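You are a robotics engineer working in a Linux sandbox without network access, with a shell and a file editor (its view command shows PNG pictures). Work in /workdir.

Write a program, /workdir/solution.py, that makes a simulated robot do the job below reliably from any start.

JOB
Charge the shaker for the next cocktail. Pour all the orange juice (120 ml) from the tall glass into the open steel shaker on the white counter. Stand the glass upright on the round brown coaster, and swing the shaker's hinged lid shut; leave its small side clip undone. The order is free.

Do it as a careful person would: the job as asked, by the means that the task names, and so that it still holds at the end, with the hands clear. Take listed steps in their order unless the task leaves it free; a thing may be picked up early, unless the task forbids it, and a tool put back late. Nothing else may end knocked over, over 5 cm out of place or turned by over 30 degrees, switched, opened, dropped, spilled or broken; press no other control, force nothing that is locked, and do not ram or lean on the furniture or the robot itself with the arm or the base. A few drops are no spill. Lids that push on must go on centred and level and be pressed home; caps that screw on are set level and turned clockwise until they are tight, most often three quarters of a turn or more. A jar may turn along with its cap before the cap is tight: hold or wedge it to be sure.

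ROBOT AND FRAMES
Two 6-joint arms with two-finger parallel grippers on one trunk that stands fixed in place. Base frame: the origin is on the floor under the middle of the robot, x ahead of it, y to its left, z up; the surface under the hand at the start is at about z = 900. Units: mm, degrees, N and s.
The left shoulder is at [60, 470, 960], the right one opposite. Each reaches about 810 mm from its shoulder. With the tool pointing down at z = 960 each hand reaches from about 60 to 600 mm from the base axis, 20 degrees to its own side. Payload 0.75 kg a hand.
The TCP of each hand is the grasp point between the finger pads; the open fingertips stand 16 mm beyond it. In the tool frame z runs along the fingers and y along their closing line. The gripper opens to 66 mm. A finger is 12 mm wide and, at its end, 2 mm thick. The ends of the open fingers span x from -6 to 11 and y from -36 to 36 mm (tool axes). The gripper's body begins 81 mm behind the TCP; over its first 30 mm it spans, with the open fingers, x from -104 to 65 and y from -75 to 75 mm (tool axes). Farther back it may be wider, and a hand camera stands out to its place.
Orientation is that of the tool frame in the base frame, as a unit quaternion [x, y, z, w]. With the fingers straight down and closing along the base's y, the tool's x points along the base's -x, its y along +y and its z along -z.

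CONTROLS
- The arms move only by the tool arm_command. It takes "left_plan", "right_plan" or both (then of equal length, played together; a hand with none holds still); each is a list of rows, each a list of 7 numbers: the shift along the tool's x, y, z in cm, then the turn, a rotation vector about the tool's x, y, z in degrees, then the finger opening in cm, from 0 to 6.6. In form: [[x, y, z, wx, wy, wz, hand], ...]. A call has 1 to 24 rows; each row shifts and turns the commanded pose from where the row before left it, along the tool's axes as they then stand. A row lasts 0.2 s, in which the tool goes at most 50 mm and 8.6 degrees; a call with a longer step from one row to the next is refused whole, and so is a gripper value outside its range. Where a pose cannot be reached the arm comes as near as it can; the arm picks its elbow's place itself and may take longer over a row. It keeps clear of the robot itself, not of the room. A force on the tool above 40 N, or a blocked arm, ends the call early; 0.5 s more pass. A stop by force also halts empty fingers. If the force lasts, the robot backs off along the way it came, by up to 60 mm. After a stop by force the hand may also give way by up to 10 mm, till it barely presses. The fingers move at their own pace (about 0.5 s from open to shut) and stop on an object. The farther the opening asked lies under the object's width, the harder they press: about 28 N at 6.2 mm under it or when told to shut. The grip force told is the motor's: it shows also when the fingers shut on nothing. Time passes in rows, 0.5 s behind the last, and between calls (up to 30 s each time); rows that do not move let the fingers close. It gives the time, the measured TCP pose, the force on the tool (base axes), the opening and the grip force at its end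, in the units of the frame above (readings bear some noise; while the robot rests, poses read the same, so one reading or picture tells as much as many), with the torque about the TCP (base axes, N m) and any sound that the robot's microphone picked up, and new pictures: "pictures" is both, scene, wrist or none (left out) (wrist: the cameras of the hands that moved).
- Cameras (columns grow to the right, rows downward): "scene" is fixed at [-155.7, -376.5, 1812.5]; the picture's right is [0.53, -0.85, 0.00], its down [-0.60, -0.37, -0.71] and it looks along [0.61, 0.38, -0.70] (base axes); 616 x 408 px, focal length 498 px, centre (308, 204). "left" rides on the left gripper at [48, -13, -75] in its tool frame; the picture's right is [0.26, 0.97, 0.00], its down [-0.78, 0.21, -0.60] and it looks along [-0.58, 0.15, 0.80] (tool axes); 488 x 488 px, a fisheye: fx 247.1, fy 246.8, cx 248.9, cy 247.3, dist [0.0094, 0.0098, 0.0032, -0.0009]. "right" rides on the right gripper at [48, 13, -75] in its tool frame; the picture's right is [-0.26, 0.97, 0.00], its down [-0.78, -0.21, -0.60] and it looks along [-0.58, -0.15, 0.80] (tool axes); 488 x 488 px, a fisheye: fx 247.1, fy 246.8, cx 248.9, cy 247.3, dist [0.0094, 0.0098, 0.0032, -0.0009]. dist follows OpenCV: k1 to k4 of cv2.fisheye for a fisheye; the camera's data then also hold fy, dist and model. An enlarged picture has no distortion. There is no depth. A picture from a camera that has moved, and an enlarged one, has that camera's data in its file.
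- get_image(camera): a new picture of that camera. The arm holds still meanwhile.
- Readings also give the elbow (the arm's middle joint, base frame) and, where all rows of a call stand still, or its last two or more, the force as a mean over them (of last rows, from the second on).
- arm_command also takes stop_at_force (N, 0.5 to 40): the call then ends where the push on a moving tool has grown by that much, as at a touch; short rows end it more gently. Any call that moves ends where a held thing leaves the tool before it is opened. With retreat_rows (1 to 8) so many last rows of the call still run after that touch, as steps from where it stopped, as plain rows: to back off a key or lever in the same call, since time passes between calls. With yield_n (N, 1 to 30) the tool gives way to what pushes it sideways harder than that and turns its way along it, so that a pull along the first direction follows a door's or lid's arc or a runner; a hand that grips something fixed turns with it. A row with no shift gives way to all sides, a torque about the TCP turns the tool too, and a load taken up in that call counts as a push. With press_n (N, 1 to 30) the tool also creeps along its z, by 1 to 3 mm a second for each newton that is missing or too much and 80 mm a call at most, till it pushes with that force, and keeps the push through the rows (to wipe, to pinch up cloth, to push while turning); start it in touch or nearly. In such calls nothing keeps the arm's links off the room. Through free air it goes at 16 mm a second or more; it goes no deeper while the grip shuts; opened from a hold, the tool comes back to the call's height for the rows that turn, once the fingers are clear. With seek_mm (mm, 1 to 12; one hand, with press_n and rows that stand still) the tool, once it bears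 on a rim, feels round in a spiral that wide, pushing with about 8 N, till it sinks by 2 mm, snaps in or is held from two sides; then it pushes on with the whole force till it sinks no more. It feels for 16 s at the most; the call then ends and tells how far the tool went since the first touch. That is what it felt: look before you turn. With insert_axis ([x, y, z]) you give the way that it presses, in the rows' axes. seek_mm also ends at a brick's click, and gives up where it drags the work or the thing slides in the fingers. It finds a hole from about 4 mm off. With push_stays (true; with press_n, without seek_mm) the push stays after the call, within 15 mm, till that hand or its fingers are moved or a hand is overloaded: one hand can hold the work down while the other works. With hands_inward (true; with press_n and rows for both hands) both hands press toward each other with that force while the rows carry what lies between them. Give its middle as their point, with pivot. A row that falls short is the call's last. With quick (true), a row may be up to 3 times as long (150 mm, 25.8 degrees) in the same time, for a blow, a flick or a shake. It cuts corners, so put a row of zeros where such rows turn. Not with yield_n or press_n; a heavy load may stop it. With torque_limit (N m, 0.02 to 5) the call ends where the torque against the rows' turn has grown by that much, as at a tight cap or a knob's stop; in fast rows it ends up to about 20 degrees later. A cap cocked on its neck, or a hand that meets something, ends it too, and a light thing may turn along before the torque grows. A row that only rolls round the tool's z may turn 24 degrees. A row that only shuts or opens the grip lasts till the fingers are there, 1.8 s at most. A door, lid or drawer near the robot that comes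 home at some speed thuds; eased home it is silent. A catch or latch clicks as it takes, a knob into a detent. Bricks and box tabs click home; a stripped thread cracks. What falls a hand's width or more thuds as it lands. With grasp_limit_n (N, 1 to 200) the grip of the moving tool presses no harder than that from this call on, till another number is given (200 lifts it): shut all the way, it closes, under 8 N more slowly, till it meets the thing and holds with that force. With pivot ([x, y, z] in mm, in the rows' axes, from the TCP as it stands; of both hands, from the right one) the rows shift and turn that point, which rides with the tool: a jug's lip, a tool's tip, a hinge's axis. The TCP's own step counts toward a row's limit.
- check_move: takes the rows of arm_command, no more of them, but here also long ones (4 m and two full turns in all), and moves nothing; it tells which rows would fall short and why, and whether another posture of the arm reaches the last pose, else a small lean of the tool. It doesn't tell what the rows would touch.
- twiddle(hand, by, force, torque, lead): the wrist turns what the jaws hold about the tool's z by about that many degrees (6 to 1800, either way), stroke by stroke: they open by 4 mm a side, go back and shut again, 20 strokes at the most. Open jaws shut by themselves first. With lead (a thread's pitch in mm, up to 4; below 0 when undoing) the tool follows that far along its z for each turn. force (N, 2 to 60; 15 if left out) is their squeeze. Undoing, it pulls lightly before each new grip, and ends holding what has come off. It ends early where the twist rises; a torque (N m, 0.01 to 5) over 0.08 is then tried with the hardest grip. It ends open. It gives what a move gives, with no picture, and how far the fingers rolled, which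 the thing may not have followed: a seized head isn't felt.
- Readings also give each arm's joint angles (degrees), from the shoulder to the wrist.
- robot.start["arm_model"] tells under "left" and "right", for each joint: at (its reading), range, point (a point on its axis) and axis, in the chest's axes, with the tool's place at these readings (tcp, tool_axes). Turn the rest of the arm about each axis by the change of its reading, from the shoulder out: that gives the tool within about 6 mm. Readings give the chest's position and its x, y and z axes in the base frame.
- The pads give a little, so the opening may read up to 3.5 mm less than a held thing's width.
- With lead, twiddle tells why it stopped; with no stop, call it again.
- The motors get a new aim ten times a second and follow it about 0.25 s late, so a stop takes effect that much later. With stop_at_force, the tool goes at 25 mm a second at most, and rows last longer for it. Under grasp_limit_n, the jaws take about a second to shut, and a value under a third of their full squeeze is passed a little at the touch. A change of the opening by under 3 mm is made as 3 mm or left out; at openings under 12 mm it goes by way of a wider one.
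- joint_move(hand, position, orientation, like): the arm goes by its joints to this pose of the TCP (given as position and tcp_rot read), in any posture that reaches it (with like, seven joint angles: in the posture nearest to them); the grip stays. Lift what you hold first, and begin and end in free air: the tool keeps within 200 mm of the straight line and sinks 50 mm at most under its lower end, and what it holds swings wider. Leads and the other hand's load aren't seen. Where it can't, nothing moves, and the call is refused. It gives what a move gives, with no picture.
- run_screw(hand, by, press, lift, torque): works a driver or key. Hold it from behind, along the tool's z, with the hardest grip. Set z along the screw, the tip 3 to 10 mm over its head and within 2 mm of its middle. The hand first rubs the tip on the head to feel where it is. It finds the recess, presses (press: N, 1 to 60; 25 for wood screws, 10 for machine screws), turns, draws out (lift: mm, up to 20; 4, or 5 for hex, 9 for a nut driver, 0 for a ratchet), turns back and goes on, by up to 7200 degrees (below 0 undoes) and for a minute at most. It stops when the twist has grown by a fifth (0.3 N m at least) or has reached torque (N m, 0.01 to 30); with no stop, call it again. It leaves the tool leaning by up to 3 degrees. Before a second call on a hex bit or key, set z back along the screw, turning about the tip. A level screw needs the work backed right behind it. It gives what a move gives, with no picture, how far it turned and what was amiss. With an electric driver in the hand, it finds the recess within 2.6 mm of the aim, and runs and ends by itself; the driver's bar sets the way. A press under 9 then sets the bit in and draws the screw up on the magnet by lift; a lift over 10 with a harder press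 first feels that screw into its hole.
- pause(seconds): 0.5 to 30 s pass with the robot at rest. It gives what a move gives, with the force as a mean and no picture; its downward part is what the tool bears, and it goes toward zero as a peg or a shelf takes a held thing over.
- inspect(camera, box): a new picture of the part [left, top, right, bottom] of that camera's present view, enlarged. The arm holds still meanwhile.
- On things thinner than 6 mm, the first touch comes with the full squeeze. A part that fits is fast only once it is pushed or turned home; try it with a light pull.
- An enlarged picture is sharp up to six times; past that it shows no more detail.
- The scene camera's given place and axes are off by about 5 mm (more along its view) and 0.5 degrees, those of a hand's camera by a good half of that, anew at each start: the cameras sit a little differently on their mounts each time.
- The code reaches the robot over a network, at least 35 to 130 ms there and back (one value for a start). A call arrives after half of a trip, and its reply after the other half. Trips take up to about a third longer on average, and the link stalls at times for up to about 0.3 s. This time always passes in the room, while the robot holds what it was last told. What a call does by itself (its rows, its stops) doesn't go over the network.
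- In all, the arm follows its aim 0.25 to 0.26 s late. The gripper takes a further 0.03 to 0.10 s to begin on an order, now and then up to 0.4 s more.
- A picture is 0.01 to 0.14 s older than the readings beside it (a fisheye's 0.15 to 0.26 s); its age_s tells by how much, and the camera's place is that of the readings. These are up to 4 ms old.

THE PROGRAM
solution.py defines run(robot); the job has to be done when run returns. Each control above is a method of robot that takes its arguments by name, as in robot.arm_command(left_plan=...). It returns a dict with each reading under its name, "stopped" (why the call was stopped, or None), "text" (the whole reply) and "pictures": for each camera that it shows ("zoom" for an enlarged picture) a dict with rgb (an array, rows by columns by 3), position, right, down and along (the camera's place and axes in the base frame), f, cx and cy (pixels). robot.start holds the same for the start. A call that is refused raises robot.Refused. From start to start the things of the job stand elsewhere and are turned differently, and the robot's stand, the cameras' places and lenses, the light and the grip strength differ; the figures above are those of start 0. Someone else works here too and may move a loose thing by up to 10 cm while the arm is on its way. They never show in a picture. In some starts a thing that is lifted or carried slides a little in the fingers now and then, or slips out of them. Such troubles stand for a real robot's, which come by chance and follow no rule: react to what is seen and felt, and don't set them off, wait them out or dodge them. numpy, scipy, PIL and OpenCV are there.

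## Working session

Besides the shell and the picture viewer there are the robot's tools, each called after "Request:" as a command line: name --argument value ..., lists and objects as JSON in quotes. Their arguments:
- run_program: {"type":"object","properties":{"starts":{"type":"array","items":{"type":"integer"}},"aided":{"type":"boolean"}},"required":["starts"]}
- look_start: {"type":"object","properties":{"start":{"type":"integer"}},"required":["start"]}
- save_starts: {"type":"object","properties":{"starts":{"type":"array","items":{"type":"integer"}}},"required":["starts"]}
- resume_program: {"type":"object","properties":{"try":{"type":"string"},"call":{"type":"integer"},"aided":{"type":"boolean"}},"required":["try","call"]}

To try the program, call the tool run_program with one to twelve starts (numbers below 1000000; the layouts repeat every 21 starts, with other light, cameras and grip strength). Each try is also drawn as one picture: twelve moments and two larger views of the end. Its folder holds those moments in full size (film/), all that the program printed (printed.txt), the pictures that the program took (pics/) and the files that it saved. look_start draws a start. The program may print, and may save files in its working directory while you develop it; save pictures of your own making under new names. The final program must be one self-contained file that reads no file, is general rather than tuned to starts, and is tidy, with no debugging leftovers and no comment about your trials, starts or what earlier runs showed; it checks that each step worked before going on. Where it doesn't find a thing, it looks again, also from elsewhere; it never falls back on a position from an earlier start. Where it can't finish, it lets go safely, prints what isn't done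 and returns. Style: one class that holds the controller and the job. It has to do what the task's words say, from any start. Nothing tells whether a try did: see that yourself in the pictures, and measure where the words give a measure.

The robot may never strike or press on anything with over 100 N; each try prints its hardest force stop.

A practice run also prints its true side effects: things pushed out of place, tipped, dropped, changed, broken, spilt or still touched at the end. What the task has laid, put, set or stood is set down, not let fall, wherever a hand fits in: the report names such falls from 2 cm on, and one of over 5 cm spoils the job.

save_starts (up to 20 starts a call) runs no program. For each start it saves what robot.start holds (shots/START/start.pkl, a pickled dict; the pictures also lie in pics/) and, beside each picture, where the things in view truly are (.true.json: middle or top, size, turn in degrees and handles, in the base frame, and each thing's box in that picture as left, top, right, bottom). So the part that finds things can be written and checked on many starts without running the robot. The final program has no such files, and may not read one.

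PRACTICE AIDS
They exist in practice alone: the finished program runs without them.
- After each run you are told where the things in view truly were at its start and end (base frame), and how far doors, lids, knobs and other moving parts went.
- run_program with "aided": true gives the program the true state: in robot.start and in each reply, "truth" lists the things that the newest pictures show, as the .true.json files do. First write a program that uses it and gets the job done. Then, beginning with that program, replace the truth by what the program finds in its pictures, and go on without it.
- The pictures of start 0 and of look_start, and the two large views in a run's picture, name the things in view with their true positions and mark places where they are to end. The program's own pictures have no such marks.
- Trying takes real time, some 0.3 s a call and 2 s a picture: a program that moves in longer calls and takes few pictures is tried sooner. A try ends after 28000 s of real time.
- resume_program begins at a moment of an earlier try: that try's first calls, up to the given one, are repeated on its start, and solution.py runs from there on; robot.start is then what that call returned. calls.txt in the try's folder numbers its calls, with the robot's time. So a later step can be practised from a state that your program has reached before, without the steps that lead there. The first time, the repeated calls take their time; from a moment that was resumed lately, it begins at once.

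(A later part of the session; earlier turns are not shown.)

```bash
cd /workdir/dev; cat p3_plan.py
```

```text
    # ---------------------------------------------------------------- planning

    def grip_now(self):
        """The held glass's pose in the tool frame, with its x axis pointing the way of the fingers."""
        grip = np.linalg.inv(self.tool(self.holder)) @ self.place_of("glass")
        return grip @ self.pose(np.zeros(3), self.turn(2, self.bearing(grip[2])))

    def grip_for(self, pitch):
        return np.linalg.inv(self.pose(GRIP_POINT, self.facing(0.0, pitch)))

    def hand_balls(self, opening, grip=None):
        """Balls in the tool frame that fill the hand, and the glass if a grip is given."""
        finger = FINGER_BALLS + [0.0, 5.0 * opening, 0.0, 0.0]
        balls = [finger, finger * [1, -1, 1, 1], PALM_BALLS]
        if grip is not None:
            heights = np.linspace(GLASS_RADIUS, GLASS_HEIGHT - GLASS_RADIUS, 5)
            rims = np.vstack([self.ring(GLASS_RADIUS - 3.0, z, 12)[:, :3] for z in (3.0, GLASS_HEIGHT - 3.0)])
            for centres, radius in ((heights[:, None] * UP, GLASS_RADIUS), (rims, 3.0)):
                balls.append(np.column_stack([self.carry(grip, centres), np.full(len(centres), radius)]))
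        return np.vstack(balls)

    def arm_balls(self, hand, joints, balls):
        """Centres and radii of the hand's balls and of the forearm's, at these joint angles."""
        tool, elbow = self.forward(hand, joints), self.elbow(hand, joints)
        wrist = tool[..., :3, 3] - HAND_LENGTH * tool[..., :3, 2]
        forearm = wrist[..., None, :] + np.linspace(0.0, 1.0, 7)[:, None] * (elbow - wrist)[..., None, :]
        return np.concatenate([self.carry(tool, balls[:, :3]), forearm], -2), np.append(balls[:, 3], [38.0] * 7)

    def obstacles(self, *left_out):
        """The things whose places are known, as (frame, drums)."""
        found = {name: self.place_of(name) for name in self.known}
        if "shaker" in found:
            found["lid"] = found["shaker"] @ self.lid_pose(self.lid)
        return [(pose, DRUMS[name]) for name, pose in found.items() if name not in left_out]

    def clearance(self, hand, joints, balls, obstacles):
        """The narrowest gap between the arm and the obstacles, the counter or the other hand."""
        centres, radii = self.arm_balls(hand, joints, balls)
        other = self.tool(HANDS[hand == "left"])
        gaps = np.minimum(centres[..., 2] - COUNTER + 10.0,
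                          np.linalg.norm(centres - other[:3, 3] + 90.0 * other[:3, 2], axis=-1) - 125.0)
        for frame, drums in obstacles:
            x, y, z = np.moveaxis(self.carry(np.linalg.inv(frame), centres), -1, 0)
            for cx, cy, radius, bottom, top in drums:
                out, over = np.hypot(x - cx, y - cy) - radius, np.maximum(z - top, bottom - z)
                outside = np.hypot(np.maximum(out, 0.0), np.maximum(over, 0.0))
                gaps = np.minimum(gaps, outside + np.minimum(np.maximum(out, over), 0.0))
        return (gaps - radii).min(-1)

    @staticmethod
    def in_range(hand, joints):
        mirrored = joints * [JOINT_SIGN[hand][0], 1, 1, 1, 1, 1]
        return ((mirrored > JOINT_LOW) & (mirrored < JOINT_HIGH)).all(-1)

    def choose(self, hand, paths, costs, gaps, wanted_gap=25.0):
        """The best of some tool paths: within the joints' range, with a bent wrist and clear of the things.

        `gaps` tells the clearance along paths of joint angles. The cost is infinite if no path will do.
        """
        best = {"cost": np.inf, "hand": hand}
        for flip in (-1, 1):
            joints = self.inverse(hand, paths, flip)
            usable = self.in_range(hand, joints).all(1) & (np.abs(joints[..., 4]).min(1) > 11.0)
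            usable &= np.abs(np.diff(joints, axis=1)).max((1, 2)) < 50.0
            index, joints = np.flatnonzero(usable), joints[usable]
            if not len(index):
                continue
            gap = gaps(joints)
            strain = (0.025 * np.maximum(68.0 - joints[..., 2], 0.0) ** 2 + 0.4 * np.maximum(joints[..., 2] - 152.0, 0.0)
                      + 0.4 * np.maximum(24.0 - np.abs(joints[..., 4]), 0.0)
                      + 0.1 * np.maximum(np.abs(joints[..., 3:]) - [100.0, 75.0, 150.0], 0.0).sum(-1)).max(1)
            total = costs[index] + strain + 30.0 * np.maximum(1.0 - gap / wanted_gap, 0.0) ** 2
            total[gap < 3.0] = np.inf
            pick = total.argmin()
            if total[pick] < best["cost"]:
                best.update(cost=total[pick], index=index[pick], path=paths[index[pick]], joints=joints[pick],
                            gap=gap[pick])
        return best

    @staticmethod
    def options(*choices):
        return [column.ravel() for column in np.meshgrid(*choices)]

    def stand_path(self, foot, grip, bearing, steps):
        """Tool poses round a glass that stands at `foot`, each (back, up) from the one that holds it there."""
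        axes = self.turn(2, bearing)[..., None, :, :]
        back, up = np.array(steps, float).T[..., None]
        return self.pose(foot - back * axes[..., 0] + up * UP, axes) @ np.linalg.inv(grip)

    def plan_stand(self, hand, foot, grip, standoff):
        """From where the hand best takes the glass from a place, or stands it there."""
        aside = np.arange(-66.0, 67.0, 6.0)
        bearings = self.bearing(foot - SHOULDER[hand]) + aside
        paths = self.stand_path(foot, grip, bearings, [(standoff, 30), (standoff, 0), (45, 0), (0, 0), (0, 35), (0, 70)])
        balls, obstacles = self.hand_balls(OPEN), self.obstacles("glass")
        plan = self.choose(hand, paths, 0.08 * np.abs(aside),
                           lambda joints: self.clearance(hand, joints, balls, obstacles).min(1))
        return dict(plan, bearing=bearings[plan.get("index", 0)], grip=grip)

    def pour_path(self, grip, bearing, side, offset, tilts):
        """Tool poses for tilts of the glass.

        The fingers point along `bearing`, the glass tips to that `side` of it, `offset` beside the shaker's axis.
        """
        short, above = (np.interp(tilts, POUR[:, 0], column)[:, None] for column in POUR.T[1:])
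        way, spout = self.turn(2, bearing + side)[..., None, :, :], self.turn(2, -side)[..., None, :, :]
        lip = self.place_of("shaker")[:3, 3] + (SHAKER_HEIGHT + above) * UP
        lip = lip - short * way[..., 0] + np.asarray(offset)[..., None, None] * way[..., 1]
        tipped = way @ self.turn(1, tilts)
        return self.pose(lip - tipped @ [GLASS_RADIUS, 0.0, GLASS_HEIGHT], tipped @ spout) @ np.linalg.inv(grip)

    def plan_pour(self, hand, grip):
        sides = np.outer([-1, 1], [40.0, 52.0, 65.0, 78.0, 90.0, 104.0]).ravel()
        aside, side, offset = self.options(np.arange(-64.0, 65.0, 8.0), sides, [-9.0, 0.0, 9.0])
        bearings = self.bearing(self.place_of("shaker")[:3, 3] - SHOULDER[hand]) + aside
        balls, obstacles = self.hand_balls(GRIP + 0.8, grip), self.obstacles("glass")
        plan = self.choose(hand, self.pour_path(grip, bearings, side, offset, POUR[:, 0]),
                           0.04 * np.abs(aside) + 0.08 * np.abs(np.abs(side) - 85.0) + 0.3 * np.abs(offset),
                           lambda joints: self.clearance(hand, joints, balls, obstacles).min(1), 28.0)
        index = plan.get("index", 0)
        return dict(plan, bearing=bearings[index], side=side[index], offset=offset[index])

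    def lid_path(self, bearing, pitch, stroke, angles, away=0.0, lift=0.0):
        """Tool poses that keep the fingertips on a stroke's spot of the lid, at these angles of the lid.

        The fingers steepen as the lid comes down. `away` is the share of the run-up that is still to go,
        `lift` a height over the lid's back.
        """
        lids = self.place_of("shaker") @ self.lid_pose(angles)
        spots = stroke[..., None, :3] + np.reshape(away, (-1, 1)) * stroke[..., None, 3:6] + lift * UP
        places = (lids[:, :3, :3] @ spots[..., None])[..., 0] + lids[:, :3, 3]
        pitches = pitch[..., None] + np.maximum(38.0 - pitch[..., None], 0.0) * (1.0 - angles / LID_OPEN)
        axes = self.facing(bearing[..., None], pitches)
        return self.pose(places - axes @ FINGERTIP, axes)

    def plan_lid(self, hand):
        aside, pitch, kind = self.options(np.arange(-70.0, 71.0, 10.0), np.arange(-5.0, 56.0, 10.0), range(len(STROKES)))
        shaker = self.place_of("shaker")
        bearings = self.bearing(shaker[:3, 3] - SHOULDER[hand]) + aside
        angles = np.append(self.lid, np.linspace(self.lid, 0.0, 6))
        balls = self.hand_balls(SHUT)

        def gaps(joints):
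            found = [self.clearance(hand, joints[:, 0], balls, self.obstacles())]
            for step, angle in enumerate(angles):
                lid = [(shaker @ self.lid_pose(angle), DRUMS["lid"])]
                found.append(self.clearance(hand, joints[:, step], PALM_BALLS, self.obstacles("lid") + lid))
            return np.min(found, 0)

        glancing = self.facing(bearings, pitch)[:, :, 2] @ (shaker @ self.lid_pose(self.lid))[:3, 2]
        costs = 0.03 * np.abs(aside) + 0.08 * np.abs(pitch - 40.0) + 25.0 * np.maximum(glancing, 0.0) ** 2 + STROKES[kind, 6]
        plan = self.choose(hand, self.lid_path(bearings, pitch, STROKES[kind], angles, np.eye(len(angles))[0]), costs, gaps, 20.0)
        index = plan.get("index", 0)
        return dict(plan, bearing=bearings[index], pitch=pitch[index], stroke=STROKES[kind[index]])

    def plan_relay(self, taker, grip):
        """Where the held glass can be stood for the other hand: among the things or just behind them, so on the counter."""
        best, held = {"cost": np.inf}, self.grip_now()
        others = {name: self.place_of(name)[:3, 3] for name in self.known - {"glass"}}
        for other in others.values():
            for share, behind in zip(*self.options(np.linspace(0.0, 0.8, 5), [0.0, 50.0, 100.0])):
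                foot = self.glass_stood + share * (other - self.glass_stood) + [behind, 0.0, 0.0]
                foot[2] = COUNTER
                room = min(np.linalg.norm(place - foot) - ELBOW_ROOM[name] for name, place in others.items())
                if room > 0.0:
                    plan = self.plan_stand(self.holder, foot, held, RETREAT)
                    cost = plan["cost"] + self.plan_stand(taker, foot, grip, APPROACH)["cost"] + 0.05 * max(50.0 - room, 0.0)
                    if cost < best["cost"]:
                        best = dict(plan, cost=cost, foot=foot)
        return best

    def route(self, hand, goal):
        """Joint angles along a clear way to a goal, on which a held glass stays near upright."""
        start, count, held = self.joints(hand), 300, self.holder == hand
        share, up, back, aside = self.random.random((4, count, 1))
        between = start + share * (goal - start)
        poses = self.forward(hand, between)
        outward = self.turn(2, between[:, 0])
        poses[:, :3, 3] += 240.0 * up * UP - 220.0 * back * outward[..., 0] + 200.0 * (aside - 0.5) * outward[..., 1]
        stops = np.vstack([[(start + goal) / 2.0], self.inverse(hand, poses, 1), self.inverse(hand, poses, -1)])
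        stops = stops[self.in_range(hand, stops) | (np.arange(len(stops)) == 0)]
        paths = np.concatenate([np.linspace(start, stops, 16, False, axis=1), np.linspace(stops, goal, 17, axis=1)], 1)
        balls = self.hand_balls(self.opening[hand], self.grip_now() if held else None)
        gaps = self.clearance(hand, paths, balls, self.obstacles(*["glass"] * held))
        tools = self.forward(hand, paths)
        lengths = np.linalg.norm(np.diff(tools[..., :3, 3], axis=1), axis=-1)
        cost = lengths.sum(1) + 0.7 * np.abs(np.diff(paths, axis=1)).max(-1).sum(1)
        cost += 12.0 * (lengths * np.maximum(1.0 - gaps[:, 1:] / 70.0, 0.0) ** 2).sum(1)
        cost += 60.0 * np.maximum(min(gaps[0, 0], gaps[0, -1], 30.0) - gaps.min(1), 0.0)
        cost += 0.5 * np.maximum(68.0 - stops[:, 2], 0.0) ** 2
        if held:
            cost += 40.0 * np.maximum(self.tilt(tools @ self.grip_now()).max(1) - 15.0, 0.0)
        cost[0] -= 40.0
        pick = cost.argmin()
        if gaps[pick].min() < min(gaps[0, 0], gaps[0, -1], 8.0) - 5.0:
            raise RuntimeError("there is no clear way for the arm")
        return paths[pick, 1:]
```

```bash
cd /workdir/dev; cat p4_motion.py
```

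```text
    # ---------------------------------------------------------------- moving the arms

    def note(self, reply):
        """Take in a reply's readings. The further an arm has moved, the less its known error can be trusted."""
        for hand in HANDS:
            if hand + "_position" in reply:
                travel = np.abs(self.joints_of(reply, hand) - self.joints_of(self.readings[hand], hand)).max()
                self.cover[BLOCK[hand], BLOCK[hand]] += np.diag(DRIFT) ** 2 * min(travel / 40.0, 1.0)
                self.readings[hand] = reply
        return reply

    def send(self, hand, aims):
        """One call, with a row for each of these joint aims. Tells whether it ran to its end."""
        tools = self.forward(hand, np.vstack([self.command[hand], aims]))
        steps = np.linalg.inv(tools[:-1]) @ tools[1:]
        rows = np.column_stack([steps[:, :3, 3] / 10.0, self.spin_of(steps[:, :3, :3]), [self.opening[hand]] * len(steps)])
        reply = self.note(self.robot.arm_command(**{hand + "_plan": rows.tolist()}))
        self.command[hand] = self.joints_of(reply, hand) if reply["stopped"] else aims[-1]
        self.clicked = self.clicked or "click" in (reply.get("heard") or "")
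        if self.holder == hand and reply[hand + "_width"] < 10.0 * GRIP + 2.5:
            self.let_go()
            raise RuntimeError("the glass slipped out of the fingers")
        return not reply["stopped"]

    def let_go(self):
        """From now on the glass is taken to stand by itself, about under where it was held."""
        foot = self.place_of("glass")[:2, 3]
        self.holder = None
        self.forget("glass", [*foot, self.ground("glass", foot), 0.0, 0.0, 0.0], [10.0, 10.0, *SPREAD["glass"][2:]])

    def aim_for(self, hand, joints, motion):
        """The joint angles to command for true ones, allowing for the soft joints' sag and their friction."""
        reach = np.linalg.norm((self.forward(hand, joints)[..., :3, 3] - SHOULDER[hand])[..., :2], axis=-1, keepdims=True)
        load = (self.holder == hand) * (1.0 if self.juice else 0.65)
        sag, friction = (np.array(base) + reach / 600.0 * np.array(slope) for base, slope in (SAG, FRICTION))
        give = sag + load * reach / 600.0 * np.array(LOAD_SAG) + friction * np.clip(motion / 0.15, -1.0, 1.0)
        return joints - self.state[BLOCK[hand]] + give + self.lag[hand]

    @staticmethod
    def resample(path, lengths, shares):
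        """The points at these shares of a path whose legs have these lengths."""
        ends = np.concatenate([[0.0], np.cumsum(lengths + 1e-6)])
        return np.column_stack([np.interp(shares * ends[-1], ends, column) for column in path.T])

    def play(self, hand, path, speed, turn_speed):
        """Send the arm along true joint angles, easing in and out of each call. Tells whether it got to the end."""
        legs = np.stack([path[:-1], path[1:]], 1)
        aims = np.vstack([self.command[hand], self.aim_for(hand, legs, np.diff(legs, axis=1)).reshape(-1, 6)])
        tools = self.forward(hand, aims)
        steps = np.linalg.inv(tools[:-1]) @ tools[1:]
        rows = np.max([np.linalg.norm(steps[:, :3, 3], axis=1) / speed, np.abs(np.diff(aims, axis=0)).max(1) / 45.0,
                       np.linalg.norm(self.spin_of(steps[:, :3, :3]), axis=1) / turn_speed], 0) / 0.2
        calls = int(rows.sum() / 22.0) + 1
        count = int(rows.sum() / calls) + 2 + (speed > 100.0)
        pace = np.tile(np.minimum(np.minimum(np.arange(count), np.arange(count)[::-1]) + 1.0, 2.0 + (speed > 100.0)), calls)
        return all(self.send(hand, batch) for batch in np.split(self.resample(aims, rows, np.cumsum(pace) / pace.sum()), calls))

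    def glide(self, hand, joints, speed, turn_speed, tries=4):
        """Take the arm through these true joint angles. Speeds are in mm and degrees a second.

        The joints' friction alone can trip the force stop of a stretched arm, where shoulder and elbow work against
        each other. It then goes on in short steps, in which both raise the hand and lower it by turns.
        """
        path = way = np.vstack([self.joints(hand), joints])
        for _ in range(tries):
            if self.play(hand, way, speed, turn_speed):
                return
            if self.joints(hand)[2] > 85.0:
                break
            lengths = np.abs(np.diff(path, axis=0) / [8.0, 2.0, 3.0, 20.0, 10.0, 20.0]).max(1)
            path = self.resample(path, lengths, np.linspace(0.0, 1.0, int(lengths.sum()) + 2))
            path = np.vstack([self.joints(hand), path[np.abs(path[:-1] - self.joints(hand)).max(1).argmin() + 1:]])
            corners = (path[:-1] + path[1:]) / 2.0
            corners[:, 1:3] = np.minimum(path[:-1], path[1:])[:, 1:3] - 0.2
            way = np.insert(path, np.arange(1, len(path)), corners, axis=0)
        raise RuntimeError(f"the {hand} arm was stopped")

    def travel(self, hand, joints):
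        self.lag[hand] = np.zeros(6)
        self.glide(hand, self.route(hand, joints), 150.0 if self.holder == hand else 190.0, 36.0)
        if np.abs(self.joints(hand) - joints).max() > 15.0:
            self.command[hand] = self.joints_for(hand, self.forward(hand, self.command[hand]))
            raise RuntimeError(f"the {hand} arm took another posture")

    def park(self, hand):
        posture = CARRY if self.holder == hand else self.home[hand] + self.state[BLOCK[hand]]
        if np.abs(self.joints(hand) - posture).max() > 8.0:
            self.travel(hand, posture)

    def joints_for(self, hand, poses):
        """Joints for tool poses, with the wrist bent the way that it is now."""
        joints = self.inverse(hand, np.asarray(poses), 1 if self.joints(hand)[4] > 0 else -1)
        if not np.isfinite(joints).all():
            raise RuntimeError(f"that is out of the {hand} arm's reach")
        return joints

    def follow(self, hand, poses, speed=90.0, turn_speed=30.0, tries=4):
        """Take the tool through these true poses."""
        self.glide(hand, self.joints_for(hand, np.reshape(poses, (-1, 4, 4))), speed, turn_speed, tries)

    def settle(self, hand, pose, tolerance=3.0, tries=3):
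        """The soft joints stop short of their aim: aim further by what is missing."""
        for _ in range(tries):
            if (np.abs((np.linalg.inv(pose) @ self.tool(hand))[:3, 3]) < tolerance).all():
                break
            self.lag[hand] = np.clip(self.lag[hand] + 0.8 * (self.joints_for(hand, pose) - self.joints(hand)), -2.0, 2.0)
            self.follow(hand, pose)

    def hold_still(self, hand, rows):
        self.send(hand, [self.command[hand]] * rows)

    def set_fingers(self, hand, opening):
        if opening != self.opening[hand]:
            self.opening[hand] = opening
            self.hold_still(hand, 3)

    # ---------------------------------------------------------------- finding the things

    def look(self, camera):
        reply = self.note(self.robot.get_image(camera=camera))
        return self.make_view(camera, reply["pictures"][camera])

    def enlarge(self, camera, centre, extent):
        """An enlarged picture of what lies within `extent` of a point."""
        view = self.blank_view(camera)
        whole = view["picture"]
        point = self.carry(np.linalg.inv(self.camera_pose(view, self.state)), np.array([centre]))[0]
        size = np.array(whole["rgb"].shape[1::-1])
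        half = max(whole["f"] * extent / np.linalg.norm(point), 34.0)
        if half > 0.3 * size[1]:
            return self.look(camera)
        pixel = np.clip(self.project(whole, point), half, size - half)
        reply = self.robot.inspect(camera=camera, box=[int(value) for value in (*(pixel - half), *(pixel + half))])
        return self.make_view(camera, reply["pictures"]["zoom"])

    def close_up(self, camera, name, margin=0.0):
        centre = self.carry(self.place_of(name), np.array([UP * CENTRE[name]]))[0]
        return self.enlarge(camera, centre, EXTENT[name] + margin)

    def cameras_on(self, name):
        """The cameras that should show a good part of a thing, the best first."""
        shares = {}
        for camera in CAMERAS:
            view = self.blank_view(camera)
            shares[camera] = self.visible_outline(name, view, self.seen_pose(name, view, self.state))[2]
        return sorted((camera for camera in shares if shares[camera] > 0.3), key=lambda camera: -round(shares[camera], 1))

    def find(self, name, views):
        """Search whole pictures for a thing, and examine the likeliest places enlarged. Tells whether it was found."""
        guesses, seen = [], []
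        for view in views:
            for guess in self.candidates(name, view, SEARCH_LOW, SEARCH_HIGH, 5):
                pose = self.pose(guess[:3], self.turn(2, guess[5]))
                pose = np.linalg.inv(self.camera_pose(view, self.state)) @ pose
                if self.visible_outline(name, dict(view, searching=True), pose)[2] > 0.4:
                    guesses.append((guess[6] * (1.3 if view["camera"] == "scene" else 1.0), view["camera"], guess[:3]))
        for _, camera, foot in sorted(guesses, key=lambda guess: -guess[0]):
            if len(seen) < 4 and all(camera != other or np.linalg.norm(foot - place) > 30.0 for other, place in seen):
                seen.append((camera, foot))
                result = self.match(name, self.enlarge(camera, foot + UP * CENTRE[name], EXTENT[name] + 20.0), foot, 40.0)
                if result["share"] > 0.45 and result["mark"] > SURE_MARK[name]:
                    self.accept(result)
                    self.known.add(name)
                    return True
        return False

    def search(self, *names):
        """Search the counter for things: from here, then with each hand in turn on a lookout. Tells what is missing."""
        views = [self.look(camera) for camera in CAMERAS]
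        missing = [name for name in names if not self.find(name, views)]
        for turn, hand in ((turn, hand) for turn in LOOKOUT_TURNS for hand in HANDS):
            if missing:
                self.park(HANDS[hand == "left"])
                self.travel(hand, ((CARRY if self.holder == hand else LOOKOUT) + turn * np.eye(6)[0]) * JOINT_SIGN[hand])
                views = [self.look(camera) for camera in ("scene", hand)]
                missing = [name for name in missing if not self.find(name, views)]
        return missing

    def check(self, name, cameras=None):
        """Look whether a thing is still where it was, and follow it if not. Tells how far it went, or None if unseen."""
        before = self.place_of(name)
        for camera in cameras or self.cameras_on(name):
            view = self.close_up(camera, name)
            result = self.fit(name, view)
            if result["mark"] < SURE_MARK[name] or result["surprise"] > 4.0:
                gone = result["mark"] < LEAST_MARK[name]
                view = self.close_up(camera, name, 100.0) if gone else view
                moved = self.match(name, view, before[:3, 3], 110.0 if gone else 15.0)
                if moved["share"] > 0.4 and moved["mark"] > max(result["mark"] + 0.08, SURE_MARK[name] - 0.1):
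                    result = moved
            if result["mark"] > LEAST_MARK[name] and result["share"] > 0.25:
                self.accept(result)
                after = self.place_of(name)
                if name != "shaker":
                    return np.linalg.norm(after[:3, 3] - before[:3, 3])
                if camera == "scene" and result["share"] > 0.7:
                    self.lid = self.read_lid(view)
                return np.linalg.norm(self.carry(after, HINGE[None]) - self.carry(before, HINGE[None]))
        return None

    def locate(self, name):
        """Make sure of a thing's place."""
        if (name not in self.known or self.check(name) is None) and self.search(name):
            raise RuntimeError(f"the {name} cannot be found")

    def confirm(self, name, cameras=None):
        """Go on only if a thing is seen about where it was."""
        moved = self.check(name, cameras)
        if moved is None or moved > 15.0:
            raise RuntimeError(f"the {name} is not where it was")

    def survey(self):
        for hand in HANDS:
            self.accept(self.fit("fingers", self.make_view(hand, self.robot.start["pictures"][hand])))
        self.search(*THINGS)
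```

```bash
cd /workdir/dev; cat p5_job.py; cat p9_dev.py
```

```text
    # ---------------------------------------------------------------- handling the glass

    def check_grip(self):
        """See how the glass sits in the fingers: it may have slid or swung. Gives the view that showed it."""
        self.grip, spread = self.grip_now(), [6.0, 1.5, 8.0, 1.5, 5.0, 0.1]
        self.forget("glass", np.zeros(6), spread)
        for camera in (self.holder, "scene"):
            view = self.close_up(camera, "glass", 40.0)
            result = self.fit("glass", view)
            if result["mark"] < SURE_MARK["glass"] - 0.1:
                slid = self.best_fit("glass", view, np.outer([-15.0, -30.0, -45.0, -60.0, -75.0], np.eye(6)[2]), spread)
                result = slid if slid["mark"] > result["mark"] + 0.1 else result
            if result["mark"] > LEAST_MARK["glass"] and result["share"] > 0.3:
                self.accept(result)
                return view
        raise RuntimeError("the glass cannot be seen in the fingers")

    def grip_is_sound(self):
        return np.linalg.norm(np.linalg.inv(self.grip_now())[:3, 3] - GRIP_POINT) < 22.0

    def confirm_grip(self):
        view = self.check_grip()
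        if not self.grip_is_sound():
            raise RuntimeError("the glass has slid in the fingers")
        return view

    def take_glass(self, plan):
        hand, grip, bearing = plan["hand"], plan["grip"], plan["bearing"]
        foot = self.place_of("glass")[:3, 3]

        def pose(back, up=0.0):
            return self.stand_path(foot, grip, bearing, [(back, up)])[0]

        self.park(HANDS[hand == "left"])
        self.set_fingers(hand, OPEN)
        self.travel(hand, plan["joints"][0])
        back = APPROACH
        try:
            for back, up, tolerance in ((APPROACH, 30.0, 60.0), (72.0, 0.0, 6.0), (42.0, 0.0, 1.0), (22.0, 0.0, 0.9)):
                for _ in range(4):
                    self.follow(hand, pose(back, up), 60.0)
                    self.settle(hand, pose(back, up), np.array([4.0, 0.7 * tolerance, 4.0]) if tolerance < 9 else 8.0)
                    moved = self.check("glass", [hand])
                    if moved is None or moved > 25.0:
                        raise RuntimeError("the glass is not where it was")
                    foot = self.place_of("glass")[:3, 3]
                    if abs((np.linalg.inv(self.tool(hand)) @ pose(0.0))[1, 3]) < tolerance:
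                        break
            self.follow(hand, pose(0.0), 40.0)
            self.set_fingers(hand, GRIP)
            if abs(self.readings[hand][hand + "_width"] - 2.0 * GLASS_RADIUS + 2.5) > 4.0:
                raise RuntimeError("the fingers missed the glass")
        except RuntimeError:
            self.set_fingers(hand, OPEN)
            self.follow(hand, [pose(back), pose(APPROACH)], 50.0)
            raise
        self.glass_stood = foot
        self.grip, self.holder = np.linalg.inv(self.tool(hand)) @ self.place_of("glass"), hand
        self.forget("glass", np.zeros(6))
        self.follow(hand, pose(0.0, 70.0), 70.0)
        self.confirm_grip()

    def lower_glass(self, foot, bearing):
        """Lower the held glass onto a place until it stops sinking, let go, draw back and see where it stands."""
        hand, up = self.holder, 40.0

        def pose(back, up):
            return self.stand_path(foot, grip, bearing, [(back, up)])[0]

        def height():
            return self.place_of("glass")[2, 3] - foot[2]

        self.check_grip()
        grip = self.grip_now()
        self.follow(hand, pose(0.0, up))
        self.settle(hand, pose(0.0, up))
        while up > -30.0 and height() - up < 16.0 and height() > -9.0:
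            before = height()
            step = np.clip(before - 7.0, 3.5, 30.0)
            up -= step
            self.follow(hand, pose(0.0, up), 35.0, tries=1)
            if height() < 9.0 and before - height() < 0.35 * step:
                break
        if height() > 9.0:
            self.check_grip()
        if height() > 12.0:
            self.follow(hand, pose(0.0, 70.0))
            raise RuntimeError("the glass did not come down")
        self.let_go()
        self.follow(hand, self.tool(hand))
        self.set_fingers(hand, OPEN)
        tool, way = self.tool(hand), self.turn(2, self.bearing(self.tool(hand)[:3, 2]))[:, 0]
        self.follow(hand, self.pose(tool[:3, 3] + np.outer([-30.0, -RETREAT], way) + np.outer([2.0, 15.0], UP), tool[:3, :3]), 45.0)
        self.check("glass", [hand])
        self.park(hand)
        self.locate("glass")

    def put_down(self, taker, grip):
        """Stand the held glass on the counter, where a hand can take it with this grip."""
        for name in ("shaker", "coaster"):
            self.check(name)
        plan = self.feasible([self.plan_relay(taker, grip)])
        self.travel(self.holder, plan["joints"][-1])
        self.lower_glass(plan["foot"], plan["bearing"])

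    def hold_for(self, cost_of):
        """Get the glass into the hand and grip that suit a step best; by way of the other hand where needed."""
        if not self.holder:
            self.locate("glass")
        foot, choices = self.place_of("glass")[:3, 3], []
        for hand in HANDS:
            for grip in map(self.grip_for, GRIP_PITCHES):
                take = RELAY_COST if self.holder else self.plan_stand(hand, foot, grip, APPROACH)["cost"]
                choices.append((min(take, RELAY_COST) + cost_of(hand, grip), take >= RELAY_COST, hand, grip))
        cost, relayed, hand, grip = min(choices, key=lambda choice: choice[0])
        if not np.isfinite(cost):
            raise RuntimeError("neither arm gets there")
        if self.holder and self.grip_is_sound() and cost_of(self.holder, self.grip_now()) <= cost + 6.0:
            return
        if relayed and not self.holder:
            self.take_glass(self.feasible(self.plan_stand(giver, foot, self.grip_for(pitch), APPROACH)
                                          for giver in HANDS for pitch in GRIP_PITCHES))
        if relayed:
            self.put_down(hand, grip)
        self.take_glass(self.feasible([self.plan_stand(hand, self.place_of("glass")[:3, 3], grip, APPROACH)]))

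    @staticmethod
    def feasible(plans):
        plan = min(plans, key=lambda plan: plan["cost"])
        if not np.isfinite(plan["cost"]):
            raise RuntimeError("there is no room or reach for it")
        return plan

    # ---------------------------------------------------------------- the job

    def coaster_top(self):
        return self.place_of("coaster")[:3, 3] + UP * COASTER_HEIGHT

    def plan_coaster(self, hand, grip):
        return self.plan_stand(hand, self.coaster_top(), grip, RETREAT)

    def pour_juice(self):
        for name in ("shaker", "coaster"):
            self.locate(name)
        self.hold_for(lambda hand, grip: self.plan_pour(hand, grip)["cost"]
                      + min(self.plan_coaster(hand, grip)["cost"], RELAY_COST))
        hand = self.holder
        self.locate("shaker")
        plan = self.feasible([self.plan_pour(hand, self.grip_now())])

        def tip(goal, turn_speed):
            tilt = self.tilt(self.place_of("glass"))
            tilts = np.linspace(tilt, goal, int(abs(goal - tilt) / 5.0) + 2)[1:]
            poses = self.pour_path(self.grip_now(), plan["bearing"], plan["side"], plan["offset"], tilts)
            self.follow(hand, poses, 60.0, turn_speed)
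            self.settle(hand, poses[-1], 5.0, 2)

        self.park(HANDS[hand == "left"])
        self.travel(hand, plan["joints"][0])
        self.confirm("shaker")
        full = self.orange_level(self.confirm_grip())
        for _ in range(2):
            try:
                tip(20.0, 25.0)
                tip(42.0, 25.0)
                if (self.check("shaker") or 0.0) > 15.0:
                    raise RuntimeError("the shaker is not where it was")
                for goal, turn_speed in ((56.0, 20.0), (78.0, 8.0), (96.0, 7.0), (POUR[-1, 0], 12.0)):
                    tip(goal, turn_speed)
                self.hold_still(hand, 15)
                self.juice = False
            finally:
                if self.holder:
                    tip(0.0, 30.0)
            if self.orange_level(self.check_grip()) < 0.6 * full:
                break

    def stand_glass(self):
        self.locate("coaster")
        self.hold_for(lambda hand, grip: self.plan_coaster(hand, grip)["cost"])
        hand = self.holder
        plan = self.feasible([self.plan_coaster(hand, self.grip_now())])
        self.park(HANDS[hand == "left"])
        self.travel(hand, plan["joints"][-1])
        if (self.check("coaster") or 0.0) > 15.0:
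            raise RuntimeError("the coaster is not where it was")
        self.lower_glass(self.coaster_top(), plan["bearing"])
        self.locate("coaster")

    def shut_lid(self):
        self.locate("shaker")
        plan = self.feasible(map(self.plan_lid, HANDS))
        hand = plan["hand"]

        def path(angles, away=0.0, lift=0.0):
            return self.lid_path(plan["bearing"], plan["pitch"], plan["stroke"], np.array(angles, float), away, lift)

        self.park(HANDS[hand == "left"])
        self.set_fingers(hand, SHUT)
        self.travel(hand, plan["joints"][0])
        self.confirm("shaker")
        self.settle(hand, path([self.lid], 1.0)[0])
        self.check("shaker", [hand])
        self.clicked = False
        self.follow(hand, path([self.lid], 0.3), 40.0)
        self.follow(hand, path(np.linspace(self.lid, min(self.lid, 15.0), 10)), 45.0)
        self.settle(hand, path([15.0])[0], 5.0, 1)
        for depth in range(0, 24, 4):
            if not self.clicked:
                self.follow(hand, path([0.0], lift=6.0 - depth), 20.0, tries=1)
        self.lid = 0.0
        self.follow(hand, path([0.0], lift=45.0), 60.0)
        self.park(hand)
        self.set_fingers(hand, OPEN)
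        self.locate("shaker")

    def glass_stands(self):
        """Whether the glass was last seen standing wholly on the coaster."""
        return (not self.holder and {"glass", "coaster"} <= self.known
                and np.linalg.norm(self.place_of("glass")[:3, 3] - self.coaster_top()) < COASTER_RADIUS - GLASS_RADIUS - 4.0)

    def clear_away(self):
        """Set a held glass down, take the hands out of the way and look at how things stand."""
        if self.holder:
            self.put_down(self.holder, self.grip_now())
        for hand in HANDS:
            self.park(hand)
        for name in ("glass", "coaster", "shaker"):
            self.locate(name)

    def attempt(self, step):
        """Try a step, and tell whether it came to its end."""
        try:
            step()
        except (RuntimeError, self.robot.Refused) as setback:
            print(f"Setback in {step.__name__}: {setback}")
            return False
        return True

    def run(self):
        steps = (("pour the juice into the shaker", self.pour_juice, lambda: not self.juice),
                 ("stand the glass on the coaster", self.stand_glass, self.glass_stands),
                 ("shut the lid", self.shut_lid, lambda: self.lid < 3.0))
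        self.attempt(self.survey)
        for _ in range(2):
            for _, step, done in steps:
                for _ in range(ATTEMPTS):
                    if not done():
                        self.attempt(step)
                if self.juice:
                    break
            clear = any(self.attempt(self.clear_away) for _ in range(ATTEMPTS))
            left = [task for task, _, done in steps if not done()] + ["clear the hands away and check the result"] * (not clear)
            if not left:
                return
        print("Not done: " + "; ".join(left))


def run(robot):
    ShakerJob(robot).run()


import pickle, time, traceback, builtins
NM={'glass':'tall glass','coaster':'coaster','shaker':'shaker','measure':'spirit measure','lid':'lid','clip':'clip'}
MODE='@MODE@'
class Spy:
    def __init__(s,r): s.r=r; s.start=r.start; s.Refused=r.Refused; s.T={}; s.n=0; s.t=0; s.job=None; s.out=open('dev.txt','w'); s.calls=[]; s.see(r.start)
    def say(s,*a): builtins.print('[%d %.0fs]'%(s.n,s.t),*a,file=s.out,flush=True)
    def see(s,rep):
        s.t=rep.get('time',s.t)
        for t in rep.get('truth',None) or []:
            for k,v in NM.items():
                if t['name'].endswith(v):
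                    o=s.T.get(k); s.T[k]=t; held=k=='glass' and s.job and s.job.holder
                    if o and not held and k not in('lid','clip') and (np.linalg.norm(np.subtract(o['centre'],t['centre']))>2.5 or abs(o['tilt']-t['tilt'])>2): s.say('TRUTH moved',k,o['centre'],t['centre'],'yaw',o['yaw'],t['yaw'],'tilt',t['tilt'])
                    if o and k in('lid','clip') and abs(o['now']-t['now'])>.9: s.say('TRUTH',k,o['now'],t['now'])
    def __getattr__(s,name):
        f=getattr(s.r,name)
        def g(**k):
            try: rep=f(**k)
            except s.Refused as e: s.say('REFUSED',name,str(e)[:200]); raise
            s.n+=1; s.see(rep); s.calls.append((name,k,{a:b for a,b in rep.items() if a not in('pictures','text')}))
            if rep.get('stopped'): s.say('STOP',name,rep['stopped'][:90])
            for l in rep.get('text','').split('\n'):
                if l.startswith('sound') or 'heard' in l or 'microphone' in l or 'short' in l: s.say('TEXT',l[:200])
            return rep
        return g
class Dev(ShakerJob):
    def __init__(s,r): super().__init__(r); s.log=[]; s.depth=0; r.job=s
    def err(s,name,state):
        t=s.robot.T.get(name)
        if not t: return ''
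        P=s.thing_pose(name,s.readings,state); c=s.carry(P,np.array([{'glass':[0,0,75.],'coaster':[0,0,3.],'shaker':[0,5,82.],'measure':[0,0,44.]}[name]]))[0]
        o='err %s'%np.round(c-t['centre']).astype(int)
        if name=='shaker': o+=' yaw %.0f'%((s.bearing(P[:3,0])-t['yaw']+180)%360-180)
        if name=='glass': o+=' tilt %.0f/%.0f'%(s.tilt(P),t['tilt'])
        return o
    def fit(s,name,view):
        if not s.depth: s.keep('fit',name,view)
        r=super().fit(name,view)
        if not s.depth: s.robot.say('  fit',name,view['camera'],'m %.2f sh %.2f su %.1f'%(r['mark'],r['share'],r['surprise']),s.err(name,r['state']))
        return r
    def keep(s,what,name,view,*a):
        if 'png' not in view: view['png']=dict(view['picture'],rgb=cv2.imencode('.png',view['picture']['rgb'])[1])
        s.log.append(dict(what=what,name=name,n=s.robot.n,camera=view['camera'],picture=view['png'],args=a,truth=dict(s.robot.T),
            job={k:(getattr(s,k).copy() if hasattr(getattr(s,k),'copy') else getattr(s,k)) for k in('state','cover','known','holder','grip','juice','lid')},
            readings={h:{a:b for a,b in view['readings'][h].items() if a.startswith(h)} for h in HANDS}))
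    def match(s,name,view,c,reach):
        s.keep('match',name,view,c,reach); s.depth+=1; r=super().match(name,view,c,reach); s.depth-=1
        s.robot.say('  match',name,view['camera'],reach,'m %.2f sh %.2f'%(r['mark'],r['share']),s.err(name,r['state'])); return r
    def best_fit(s,name,view,*a):
        s.depth+=1; r=super().best_fit(name,view,*a); s.depth-=1
        if not s.depth: s.robot.say('  slides',name,view['camera'],'m %.2f sh %.2f'%(r['mark'],r['share']),s.err(name,r['state']))
        return r
    def read_lid(s,view):
        a=super().read_lid(view); s.robot.say('  lid read',a,'true',s.robot.T.get('lid',{}).get('now')); return a
    def orange_level(s,view):
        a=super().orange_level(view); s.robot.say('  orange %.2f'%a); return a
    def travel(s,hand,joints):
        try: super().travel(hand,joints)
        finally: s.robot.say(' travel',hand,np.round(joints).astype(int),'off',np.round(s.joints(hand)-joints,1))
    def feasible(s,plans):
        p=ShakerJob.feasible(plans); s.robot.say(' plan',{k:(round(float(v)) if not isinstance(v,str) else v) for k,v in p.items() if k in('hand','cost','gap','bearing','side','offset','pitch')},p['stroke'][[0,3,5]].astype(int) if 'stroke' in p else '',p['joints'][0].round().astype(int),p['joints'][-1].round().astype(int)); return p
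def traced(name):
    def g(s,*a,**k):
        s.robot.say(name,*[x for x in a if isinstance(x,str)])
        return getattr(ShakerJob,name)(s,*a,**k)
    return g
    
for n in 'survey search take_glass lower_glass put_down pour_juice stand_glass shut_lid clear_away'.split(): f=traced(n); f.__name__=n; setattr(Dev,n,f)
def run(robot):
    global print
    spy=Spy(robot); J=Dev(spy); t0=time.process_time(); print=lambda *a: spy.say('PRINT',*a)
    try: J.survey() if MODE=='survey' else J.run()
    except Exception: spy.say('CRASH',traceback.format_exc()); builtins.print('CRASH')
    spy.say('cpu %.0f'%(time.process_time()-t0))
    pickle.dump(dict(log=J.log,calls=spy.calls,start=robot.start),open('log.pkl','wb'))
```

```bash
cd /workdir; grep -E "PRINT|CRASH|TRUTH moved|REFUSED|TEXT|STOP" runs/013_start12/dev.txt | head -20; grep -n -i "out of reach" -r runs/013_start12/calls.txt | head; cat dev/ed.py; ls runs/013_start12 | head -20; cat runs/013_start21/dev.txt | head -120
```

```text
[11 13s] TEXT left hand out of reach, approached as far as the arm can: row 17 (row 17: the arm can't take that pose from this posture; short by 24.0 mm and 3.0 degrees)
[11 13s] PRINT Setback in pour_juice: the left arm took another posture
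[15 19s] PRINT Setback in pour_juice: the left arm took another posture
[20 28s] PRINT Setback in pour_juice: the left arm took another posture
[24 30s] TEXT left hand out of reach, approached as far as the arm can: row 1 (row 1: the arm can't take that pose from this posture; short by 3.0 mm and 1.0 degrees)
[25 33s] TEXT left hand out of reach, approached as far as the arm can: row 11 (row 11: joint 4 at its end (1 is at the shoulder); short by 24.0 mm and 4.0 degrees)
[25 33s] PRINT Setback in pour_juice: the left arm took another posture
[26 35s] TEXT left hand out of reach, approached as far as the arm can: row 5 (row 5: joint 4 at its end (1 is at the shoulder); short by 8.0 mm and 2.0 degrees)
[27 37s] TEXT left hand out of reach, approached as far as the arm can: row 7 (row 7: joint 4 at its end (1 is at the shoulder); short by 17.0 mm and 4.0 degrees)
[28 42s] PRINT Setback in clear_away: the left arm took another posture
[29 45s] PRINT Setback in clear_away: the left arm took another posture
[30 48s] PRINT Setback in clear_away: the left arm took another posture
[31 51s] PRINT Setback in clear_away: the left arm took another posture
[36 60s] PRINT Setback in pour_juice: the left arm took another posture
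[40 64s] STOP arm_command stopped in row 8 (left hand): the force on the tool passed its limit at 40 N (the readings
[40 64s] PRINT Setback in pour_juice: the left arm was stopped
[44 69s] TEXT left hand out of reach, approached as far as the arm can: row 15 (row 15: the arm can't take that pose from this posture; short by 14.0 mm and 2.0 degrees)
[44 69s] PRINT Setback in pour_juice: the left arm took another posture
[48 76s] PRINT Setback in pour_juice: the left arm took another posture
[49 76s] TEXT left hand out of reach, approached as far as the arm can: row 1 (row 1: the arm can't take that pose from this posture; short by 9.0 mm and 2.0 degrees)
def sub(p,old,new):
    p='/workdir/dev/'+p; s=open(p).read(); assert s.count(old)==1,(p,s.count(old),old); open(p,'w').write(s.replace(old,new))
def span(p,a,b,new):
    p='/workdir/dev/'+p; s=open(p).read(); i=s.index(a); j=s.index(b,i+1) if b else len(s); open(p,'w').write(s[:i]+new+s[j:])
calls.txt
dev.txt
film
film.png
log.pkl
pics
printed.txt
solution.py
[0 0s] survey
[0 0s]   fit fingers left m 0.98 sh 1.00 su 1.0 
[0 0s]   fit fingers right m 0.97 sh 1.00 su 2.1 
[0 0s] search glass shaker coaster measure
[4 0s]   match glass scene 40.0 m 0.91 sh 1.00 err [ -7 -12   0] tilt 0/0
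[5 0s]   match shaker scene 40.0 m 0.76 sh 1.00 err [ -2 -10   0] yaw -1
[6 0s]   match coaster scene 40.0 m 0.90 sh 0.27 err [ -6 -12   0]
[7 0s]   match coaster right 40.0 m 0.00 sh 0.00 err [-452  294 -900]
[8 0s]   match coaster left 40.0 m 0.00 sh 0.00 err [-452  294 -900]
[9 0s]   match coaster left 40.0 m 0.00 sh 0.00 err [-452  294 -900]
[10 0s]   match measure scene 40.0 m 0.78 sh 1.00 err [ -9 -16   0]
[11 11s]  travel left [-45 -25  85   0  75   0] off [-0.6  0.1 -0.6  0.9  0.4 -0.2]
[14 11s]   match coaster left 40.0 m 0.91 sh 0.55 err [  8 -18   0]
[14 11s] pour_juice
[15 11s]   fit shaker scene m 0.79 sh 1.00 su 0.5 err [ -5 -11  -1] yaw -1
[15 11s]   lid read 95.0 true 95.0
[16 11s]   fit coaster left m 0.90 sh 0.59 su 1.2 err [ 14 -20   0]
[17 11s]   fit glass scene m 0.90 sh 1.00 su 0.4 err [ -7 -12   1] tilt 0/0
[17 11s]  plan {'cost': 1, 'hand': 'right', 'gap': 21, 'bearing': 37}  [ 37  -8 152   0 -49   0] [ 37   2 129   0 -36   0]
[17 11s] take_glass
[18 15s]  travel left [  0 -19  91   1 109   1] off [-0.1 -0.2 -0.7  0.1 -0.1  0. ]
[19 20s]  travel right [ 37  -8 152   0 -49   0] off [-0.3 -0.4 -0.5  0.2  0.3 -0.8]
[21 21s]   fit glass right m 0.82 sh 0.89 su 2.4 err [-5 -3  0] tilt 0/0
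[24 24s]   fit glass right m 0.74 sh 1.00 su 0.9 err [-5 -4  0] tilt 0/0
[29 29s]   fit glass right m 0.68 sh 1.00 su 1.3 err [-5 -4  0] tilt 0/0
[34 34s]   fit glass right m 0.63 sh 1.00 su 0.7 err [-5 -4  0] tilt 0/0
[38 40s]   fit glass right m 0.56 sh 0.99 su 0.4 err [-6 -3  0] tilt 1/1
[39 40s]   fit shaker scene m 0.77 sh 0.94 su 0.3 err [-3 -2 -1] yaw -1
[39 40s]   lid read 95.0 true 95.0
[39 40s]  plan {'cost': 2, 'hand': 'right', 'gap': 27, 'bearing': 23, 'side': 78, 'offset': 0}  [  47   11   92 -105   25  110] [ 58  25  71 -84  57 -27]
[40 44s]  travel right [  47   11   92 -105   25  110] off [ 0.1 -0.4 -0.4  0.5 -0.3 -0.8]
[41 44s]   fit shaker scene m 0.74 sh 0.71 su 0.3 err [-3 -2 -1] yaw -1
[41 44s]   lid read 95.0 true 95.0
[42 44s]   fit glass right m 0.49 sh 0.99 su 1.6 err [-4  2 -9] tilt 2/2
[42 44s]   orange 0.63
[46 50s]   fit shaker scene m 0.73 sh 0.64 su 0.2 err [-3 -2 -1] yaw -1
[54 72s]   fit glass right m 0.66 sh 0.89 su 0.6 err [-4  2 -7] tilt 1/1
[54 72s]   orange -0.03
[54 72s] stand_glass
[55 72s]   fit coaster scene m 0.00 sh 0.45 su 0.1 err [ 13 -20   0]
[56 72s]   match coaster scene 110.0 m 0.00 sh 0.72 err [ 29 -53   0]
[56 72s] search coaster
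[60 72s]   match coaster left 40.0 m 0.00 sh 0.00 err [ 14 -20   0]
[61 72s]   match coaster scene 40.0 m 0.00 sh 0.00 err [ 14 -20   0]
[62 72s]   match coaster left 40.0 m 0.00 sh 0.00 err [ 14 -20   0]
[63 72s]   match coaster scene 40.0 m 0.22 sh 0.52 err [-288  201    0]
[64 78s]  travel right [  0 -25 100   0  22   0] off [-0.  -0.2 -0.7 -0.5  0.5  0.4]
[65 82s]  travel left [-45 -25  85   0  75   0] off [-0.9 -0.4  0.4  1.  -0.3 -0.5]
[68 82s]   match coaster left 40.0 m 0.91 sh 1.00 err [ 14 -13   0]
[68 82s]  plan {'cost': 1, 'hand': 'right', 'gap': 28, 'bearing': 4}  [ 46  -9 149  53 -56 -30] [ 35  -6 135  49 -43 -35]
[69 85s]  travel left [  0 -19  91   1 109   1] off [ 0.3 -0.5 -0.1  0.  -0.2  0.3]
[70 89s]  travel right [ 35  -6 135  49 -43 -35] off [-0.4 -0.8 -0.8  0.4  0.8 -0.7]
[70 89s] lower_glass
[71 89s]   fit glass right m 0.72 sh 0.89 su 0.4 err [-5 -6  1] tilt 1/2
[82 103s]   fit glass right m 0.67 sh 1.00 su 1.0 err [-6 -6  0] tilt 0/0
[83 108s]  travel right [ -2 -19  91   2 110   1] off [-0.3 -0.5  0.3 -0.1 -0.6 -0.3]
[84 108s]   fit glass scene m 0.81 sh 0.51 su 0.9 err [-6 -2  0] tilt 0/0
[84 108s] search coaster
[88 108s]   match coaster scene 40.0 m 0.90 sh 0.28 err [-6 -4  0]
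[89 108s]   match coaster scene 40.0 m 0.90 sh 0.28 err [-7 -3  0]
[90 108s]   match coaster right 40.0 m 0.92 sh 0.27 err [-6  4  0]
[91 108s]   match coaster right 40.0 m 0.92 sh 0.27 err [-6  2  0]
[92 113s]  travel left [-45 -25  85   0  75   0] off [-0.6 -0.5  0.1  1.  -0.3 -0.5]
[95 113s]   match coaster left 40.0 m 0.87 sh 0.72 err [ 12 -17   0]
[95 113s] shut_lid
[96 113s]   fit shaker scene m 0.77 sh 1.00 su 0.2 err [-3 -1 -1] yaw -1
[96 113s]   lid read 95.0 true 95.0
[96 113s]  plan {'cost': 3, 'hand': 'left', 'gap': 39, 'bearing': -47, 'pitch': 35} [-26   0  50] [-41   0  90  -9  35  11] [-51  26  65   5  37  -7]
[98 119s]  travel left [-41   0  90  -9  35  11] off [-0.3 -0.6 -0.3  0.8  0.2 -0.1]
[99 119s]   fit shaker scene m 0.77 sh 1.00 su 0.2 err [-3 -1 -1] yaw -1
[99 119s]   lid read 95.0 true 95.0
[101 120s]   fit shaker left m 0.72 sh 0.69 su 1.8 err [-3 -2 -1] yaw -1
[103 126s] TRUTH lid 95.0 -0.0
[103 126s] TEXT heard: click
[105 132s]  travel left [  0 -19  91   1 110   2] off [-0.3 -0.6  0.   0.  -0.5 -0.1]
[107 134s]   fit shaker scene m 0.64 sh 1.00 su 0.3 err [-3 -2 -1] yaw -1
[107 134s]   lid read 0.0 true -0.0
[107 134s] clear_away
[108 134s]   fit glass scene m 0.85 sh 0.49 su 0.3 err [-6 -3  0] tilt 0/0
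[108 134s] search coaster
[112 134s]   match coaster scene 40.0 m 0.90 sh 0.28 err [-6 -4  0]
[113 134s]   match coaster scene 40.0 m 0.91 sh 0.28 err [-6 -5  0]
[114 134s]   match coaster right 40.0 m 0.91 sh 0.28 err [-5 -9  0]
[115 134s]   match coaster scene 40.0 m 0.90 sh 0.28 err [-7 -5  0]
[116 139s]  travel left [-45 -25  85   0  75   0] off [-0.8 -0.4 -0.   1.1 -0.1 -0.3]
[119 139s]   match coaster left 40.0 m 0.91 sh 0.72 err [ -5 -13   0]
[120 139s]   fit shaker scene m 0.65 sh 1.00 su 0.3 err [-3 -2 -1] yaw -1
[120 139s]   lid read 0.0 true -0.0
[120 139s] stand_glass
[121 139s]   fit coaster left m 0.89 sh 0.73 su 0.4 err [ -7 -14   0]
[122 139s]   fit glass left m 0.74 sh 1.00 su 2.5 err [-7 -4  1] tilt 0/0
[122 139s]  plan {'cost': 1, 'hand': 'right', 'gap': 42, 'bearing': 4}  [ 51 -21 148  81 -44 -57] [ 34 -10 129  79 -29 -66]
[122 139s] take_glass
[123 143s]  travel left [  0 -20  91   1 110   2] off [-0.3 -0.2 -0.7  0.1 -0.1 -0.1]
[124 148s]  travel right [ 51 -21 148  81 -44 -57] off [-0.5 -0.7 -0.1  0.6  0.2 -1.2]
[126 149s]   fit glass right m 0.61 sh 1.00 su 1.0 err [-6 -4  1] tilt 0/0
[129 153s]   fit glass right m 0.68 sh 1.00 su 0.6 err [-6 -4  1] tilt 0/0
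[131 154s]   fit glass right m 0.62 sh 1.00 su 1.5 err [-6 -4  1] tilt 0/0
[136 159s]   fit glass right m 0.64 sh 0.98 su 0.7 err [-6 -4  1] tilt 0/0
[140 164s]   fit glass right m 0.76 sh 0.91 su 0.3 err [-5 -4  0] tilt 0/0
[140 164s]  plan {'cost': 1, 'hand': 'right', 'gap': 51, 'bearing': 6}  [ 47 -19 146  77 -39 -56] [ 37 -12 131  81 -29 -68]
[141 166s]  travel right [ 37 -12 131  81 -29 -68] off [-0.6  0.2 -0.6 -0.6  0.2  0.3]
[141 166s] lower_glass
[142 166s]   fit glass right m 0.75 sh 0.91 su 0.1 err [-6 -3  0] tilt 1/0
[153 180s]   fit glass right m 0.57 sh 1.00 su 0.5 err [-6 -4  0] tilt 0/0
[154 186s]  travel right [ -1 -19  91   2 111   0] off [ 0.  -0.2 -0.3  0.   0.   0.1]
[155 186s]   fit glass scene m 0.85 sh 0.52 su 1.1 err [-5 -4  1] tilt 0/0
[155 186s] search coaster
[159 186s]   match coaster scene 40.0 m 0.91 sh 0.22 err [-6 -5  0]
[160 186s]   match coaster scene 40.0 m 0.91 sh 0.22 err [-6 -4  0]
[161 186s]   match coaster right 40.0 m 0.91 sh 0.23 err [-9 -3  0]
[162 186s]   match coaster scene 40.0 m 0.91 sh 0.22 err [-6 -4  0]
[163 190s]  travel left [-45 -25  85   0  75   0] off [-1.1 -0.2 -0.3  1.1 -0.2 -0.6]
[166 190s]   match coaster left 40.0 m 0.91 sh 0.73 err [ -4 -10   0]
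[166 190s] clear_away
[167 194s]  travel left [  0 -20  91   1 110   2] off [-0.3 -0.5 -0.7  0.1  0.  -0.2]
[168 194s]   fit glass scene m 0.84 sh 0.51 su 0.4 err [-5 -4  1] tilt 0/0
[168 194s] search coaster
[172 194s]   match coaster scene 40.0 m 0.91 sh 0.22 err [-6 -5  0]
[173 194s]   match coaster scene 40.0 m 0.92 sh 0.22 err [-6 -4  0]
```

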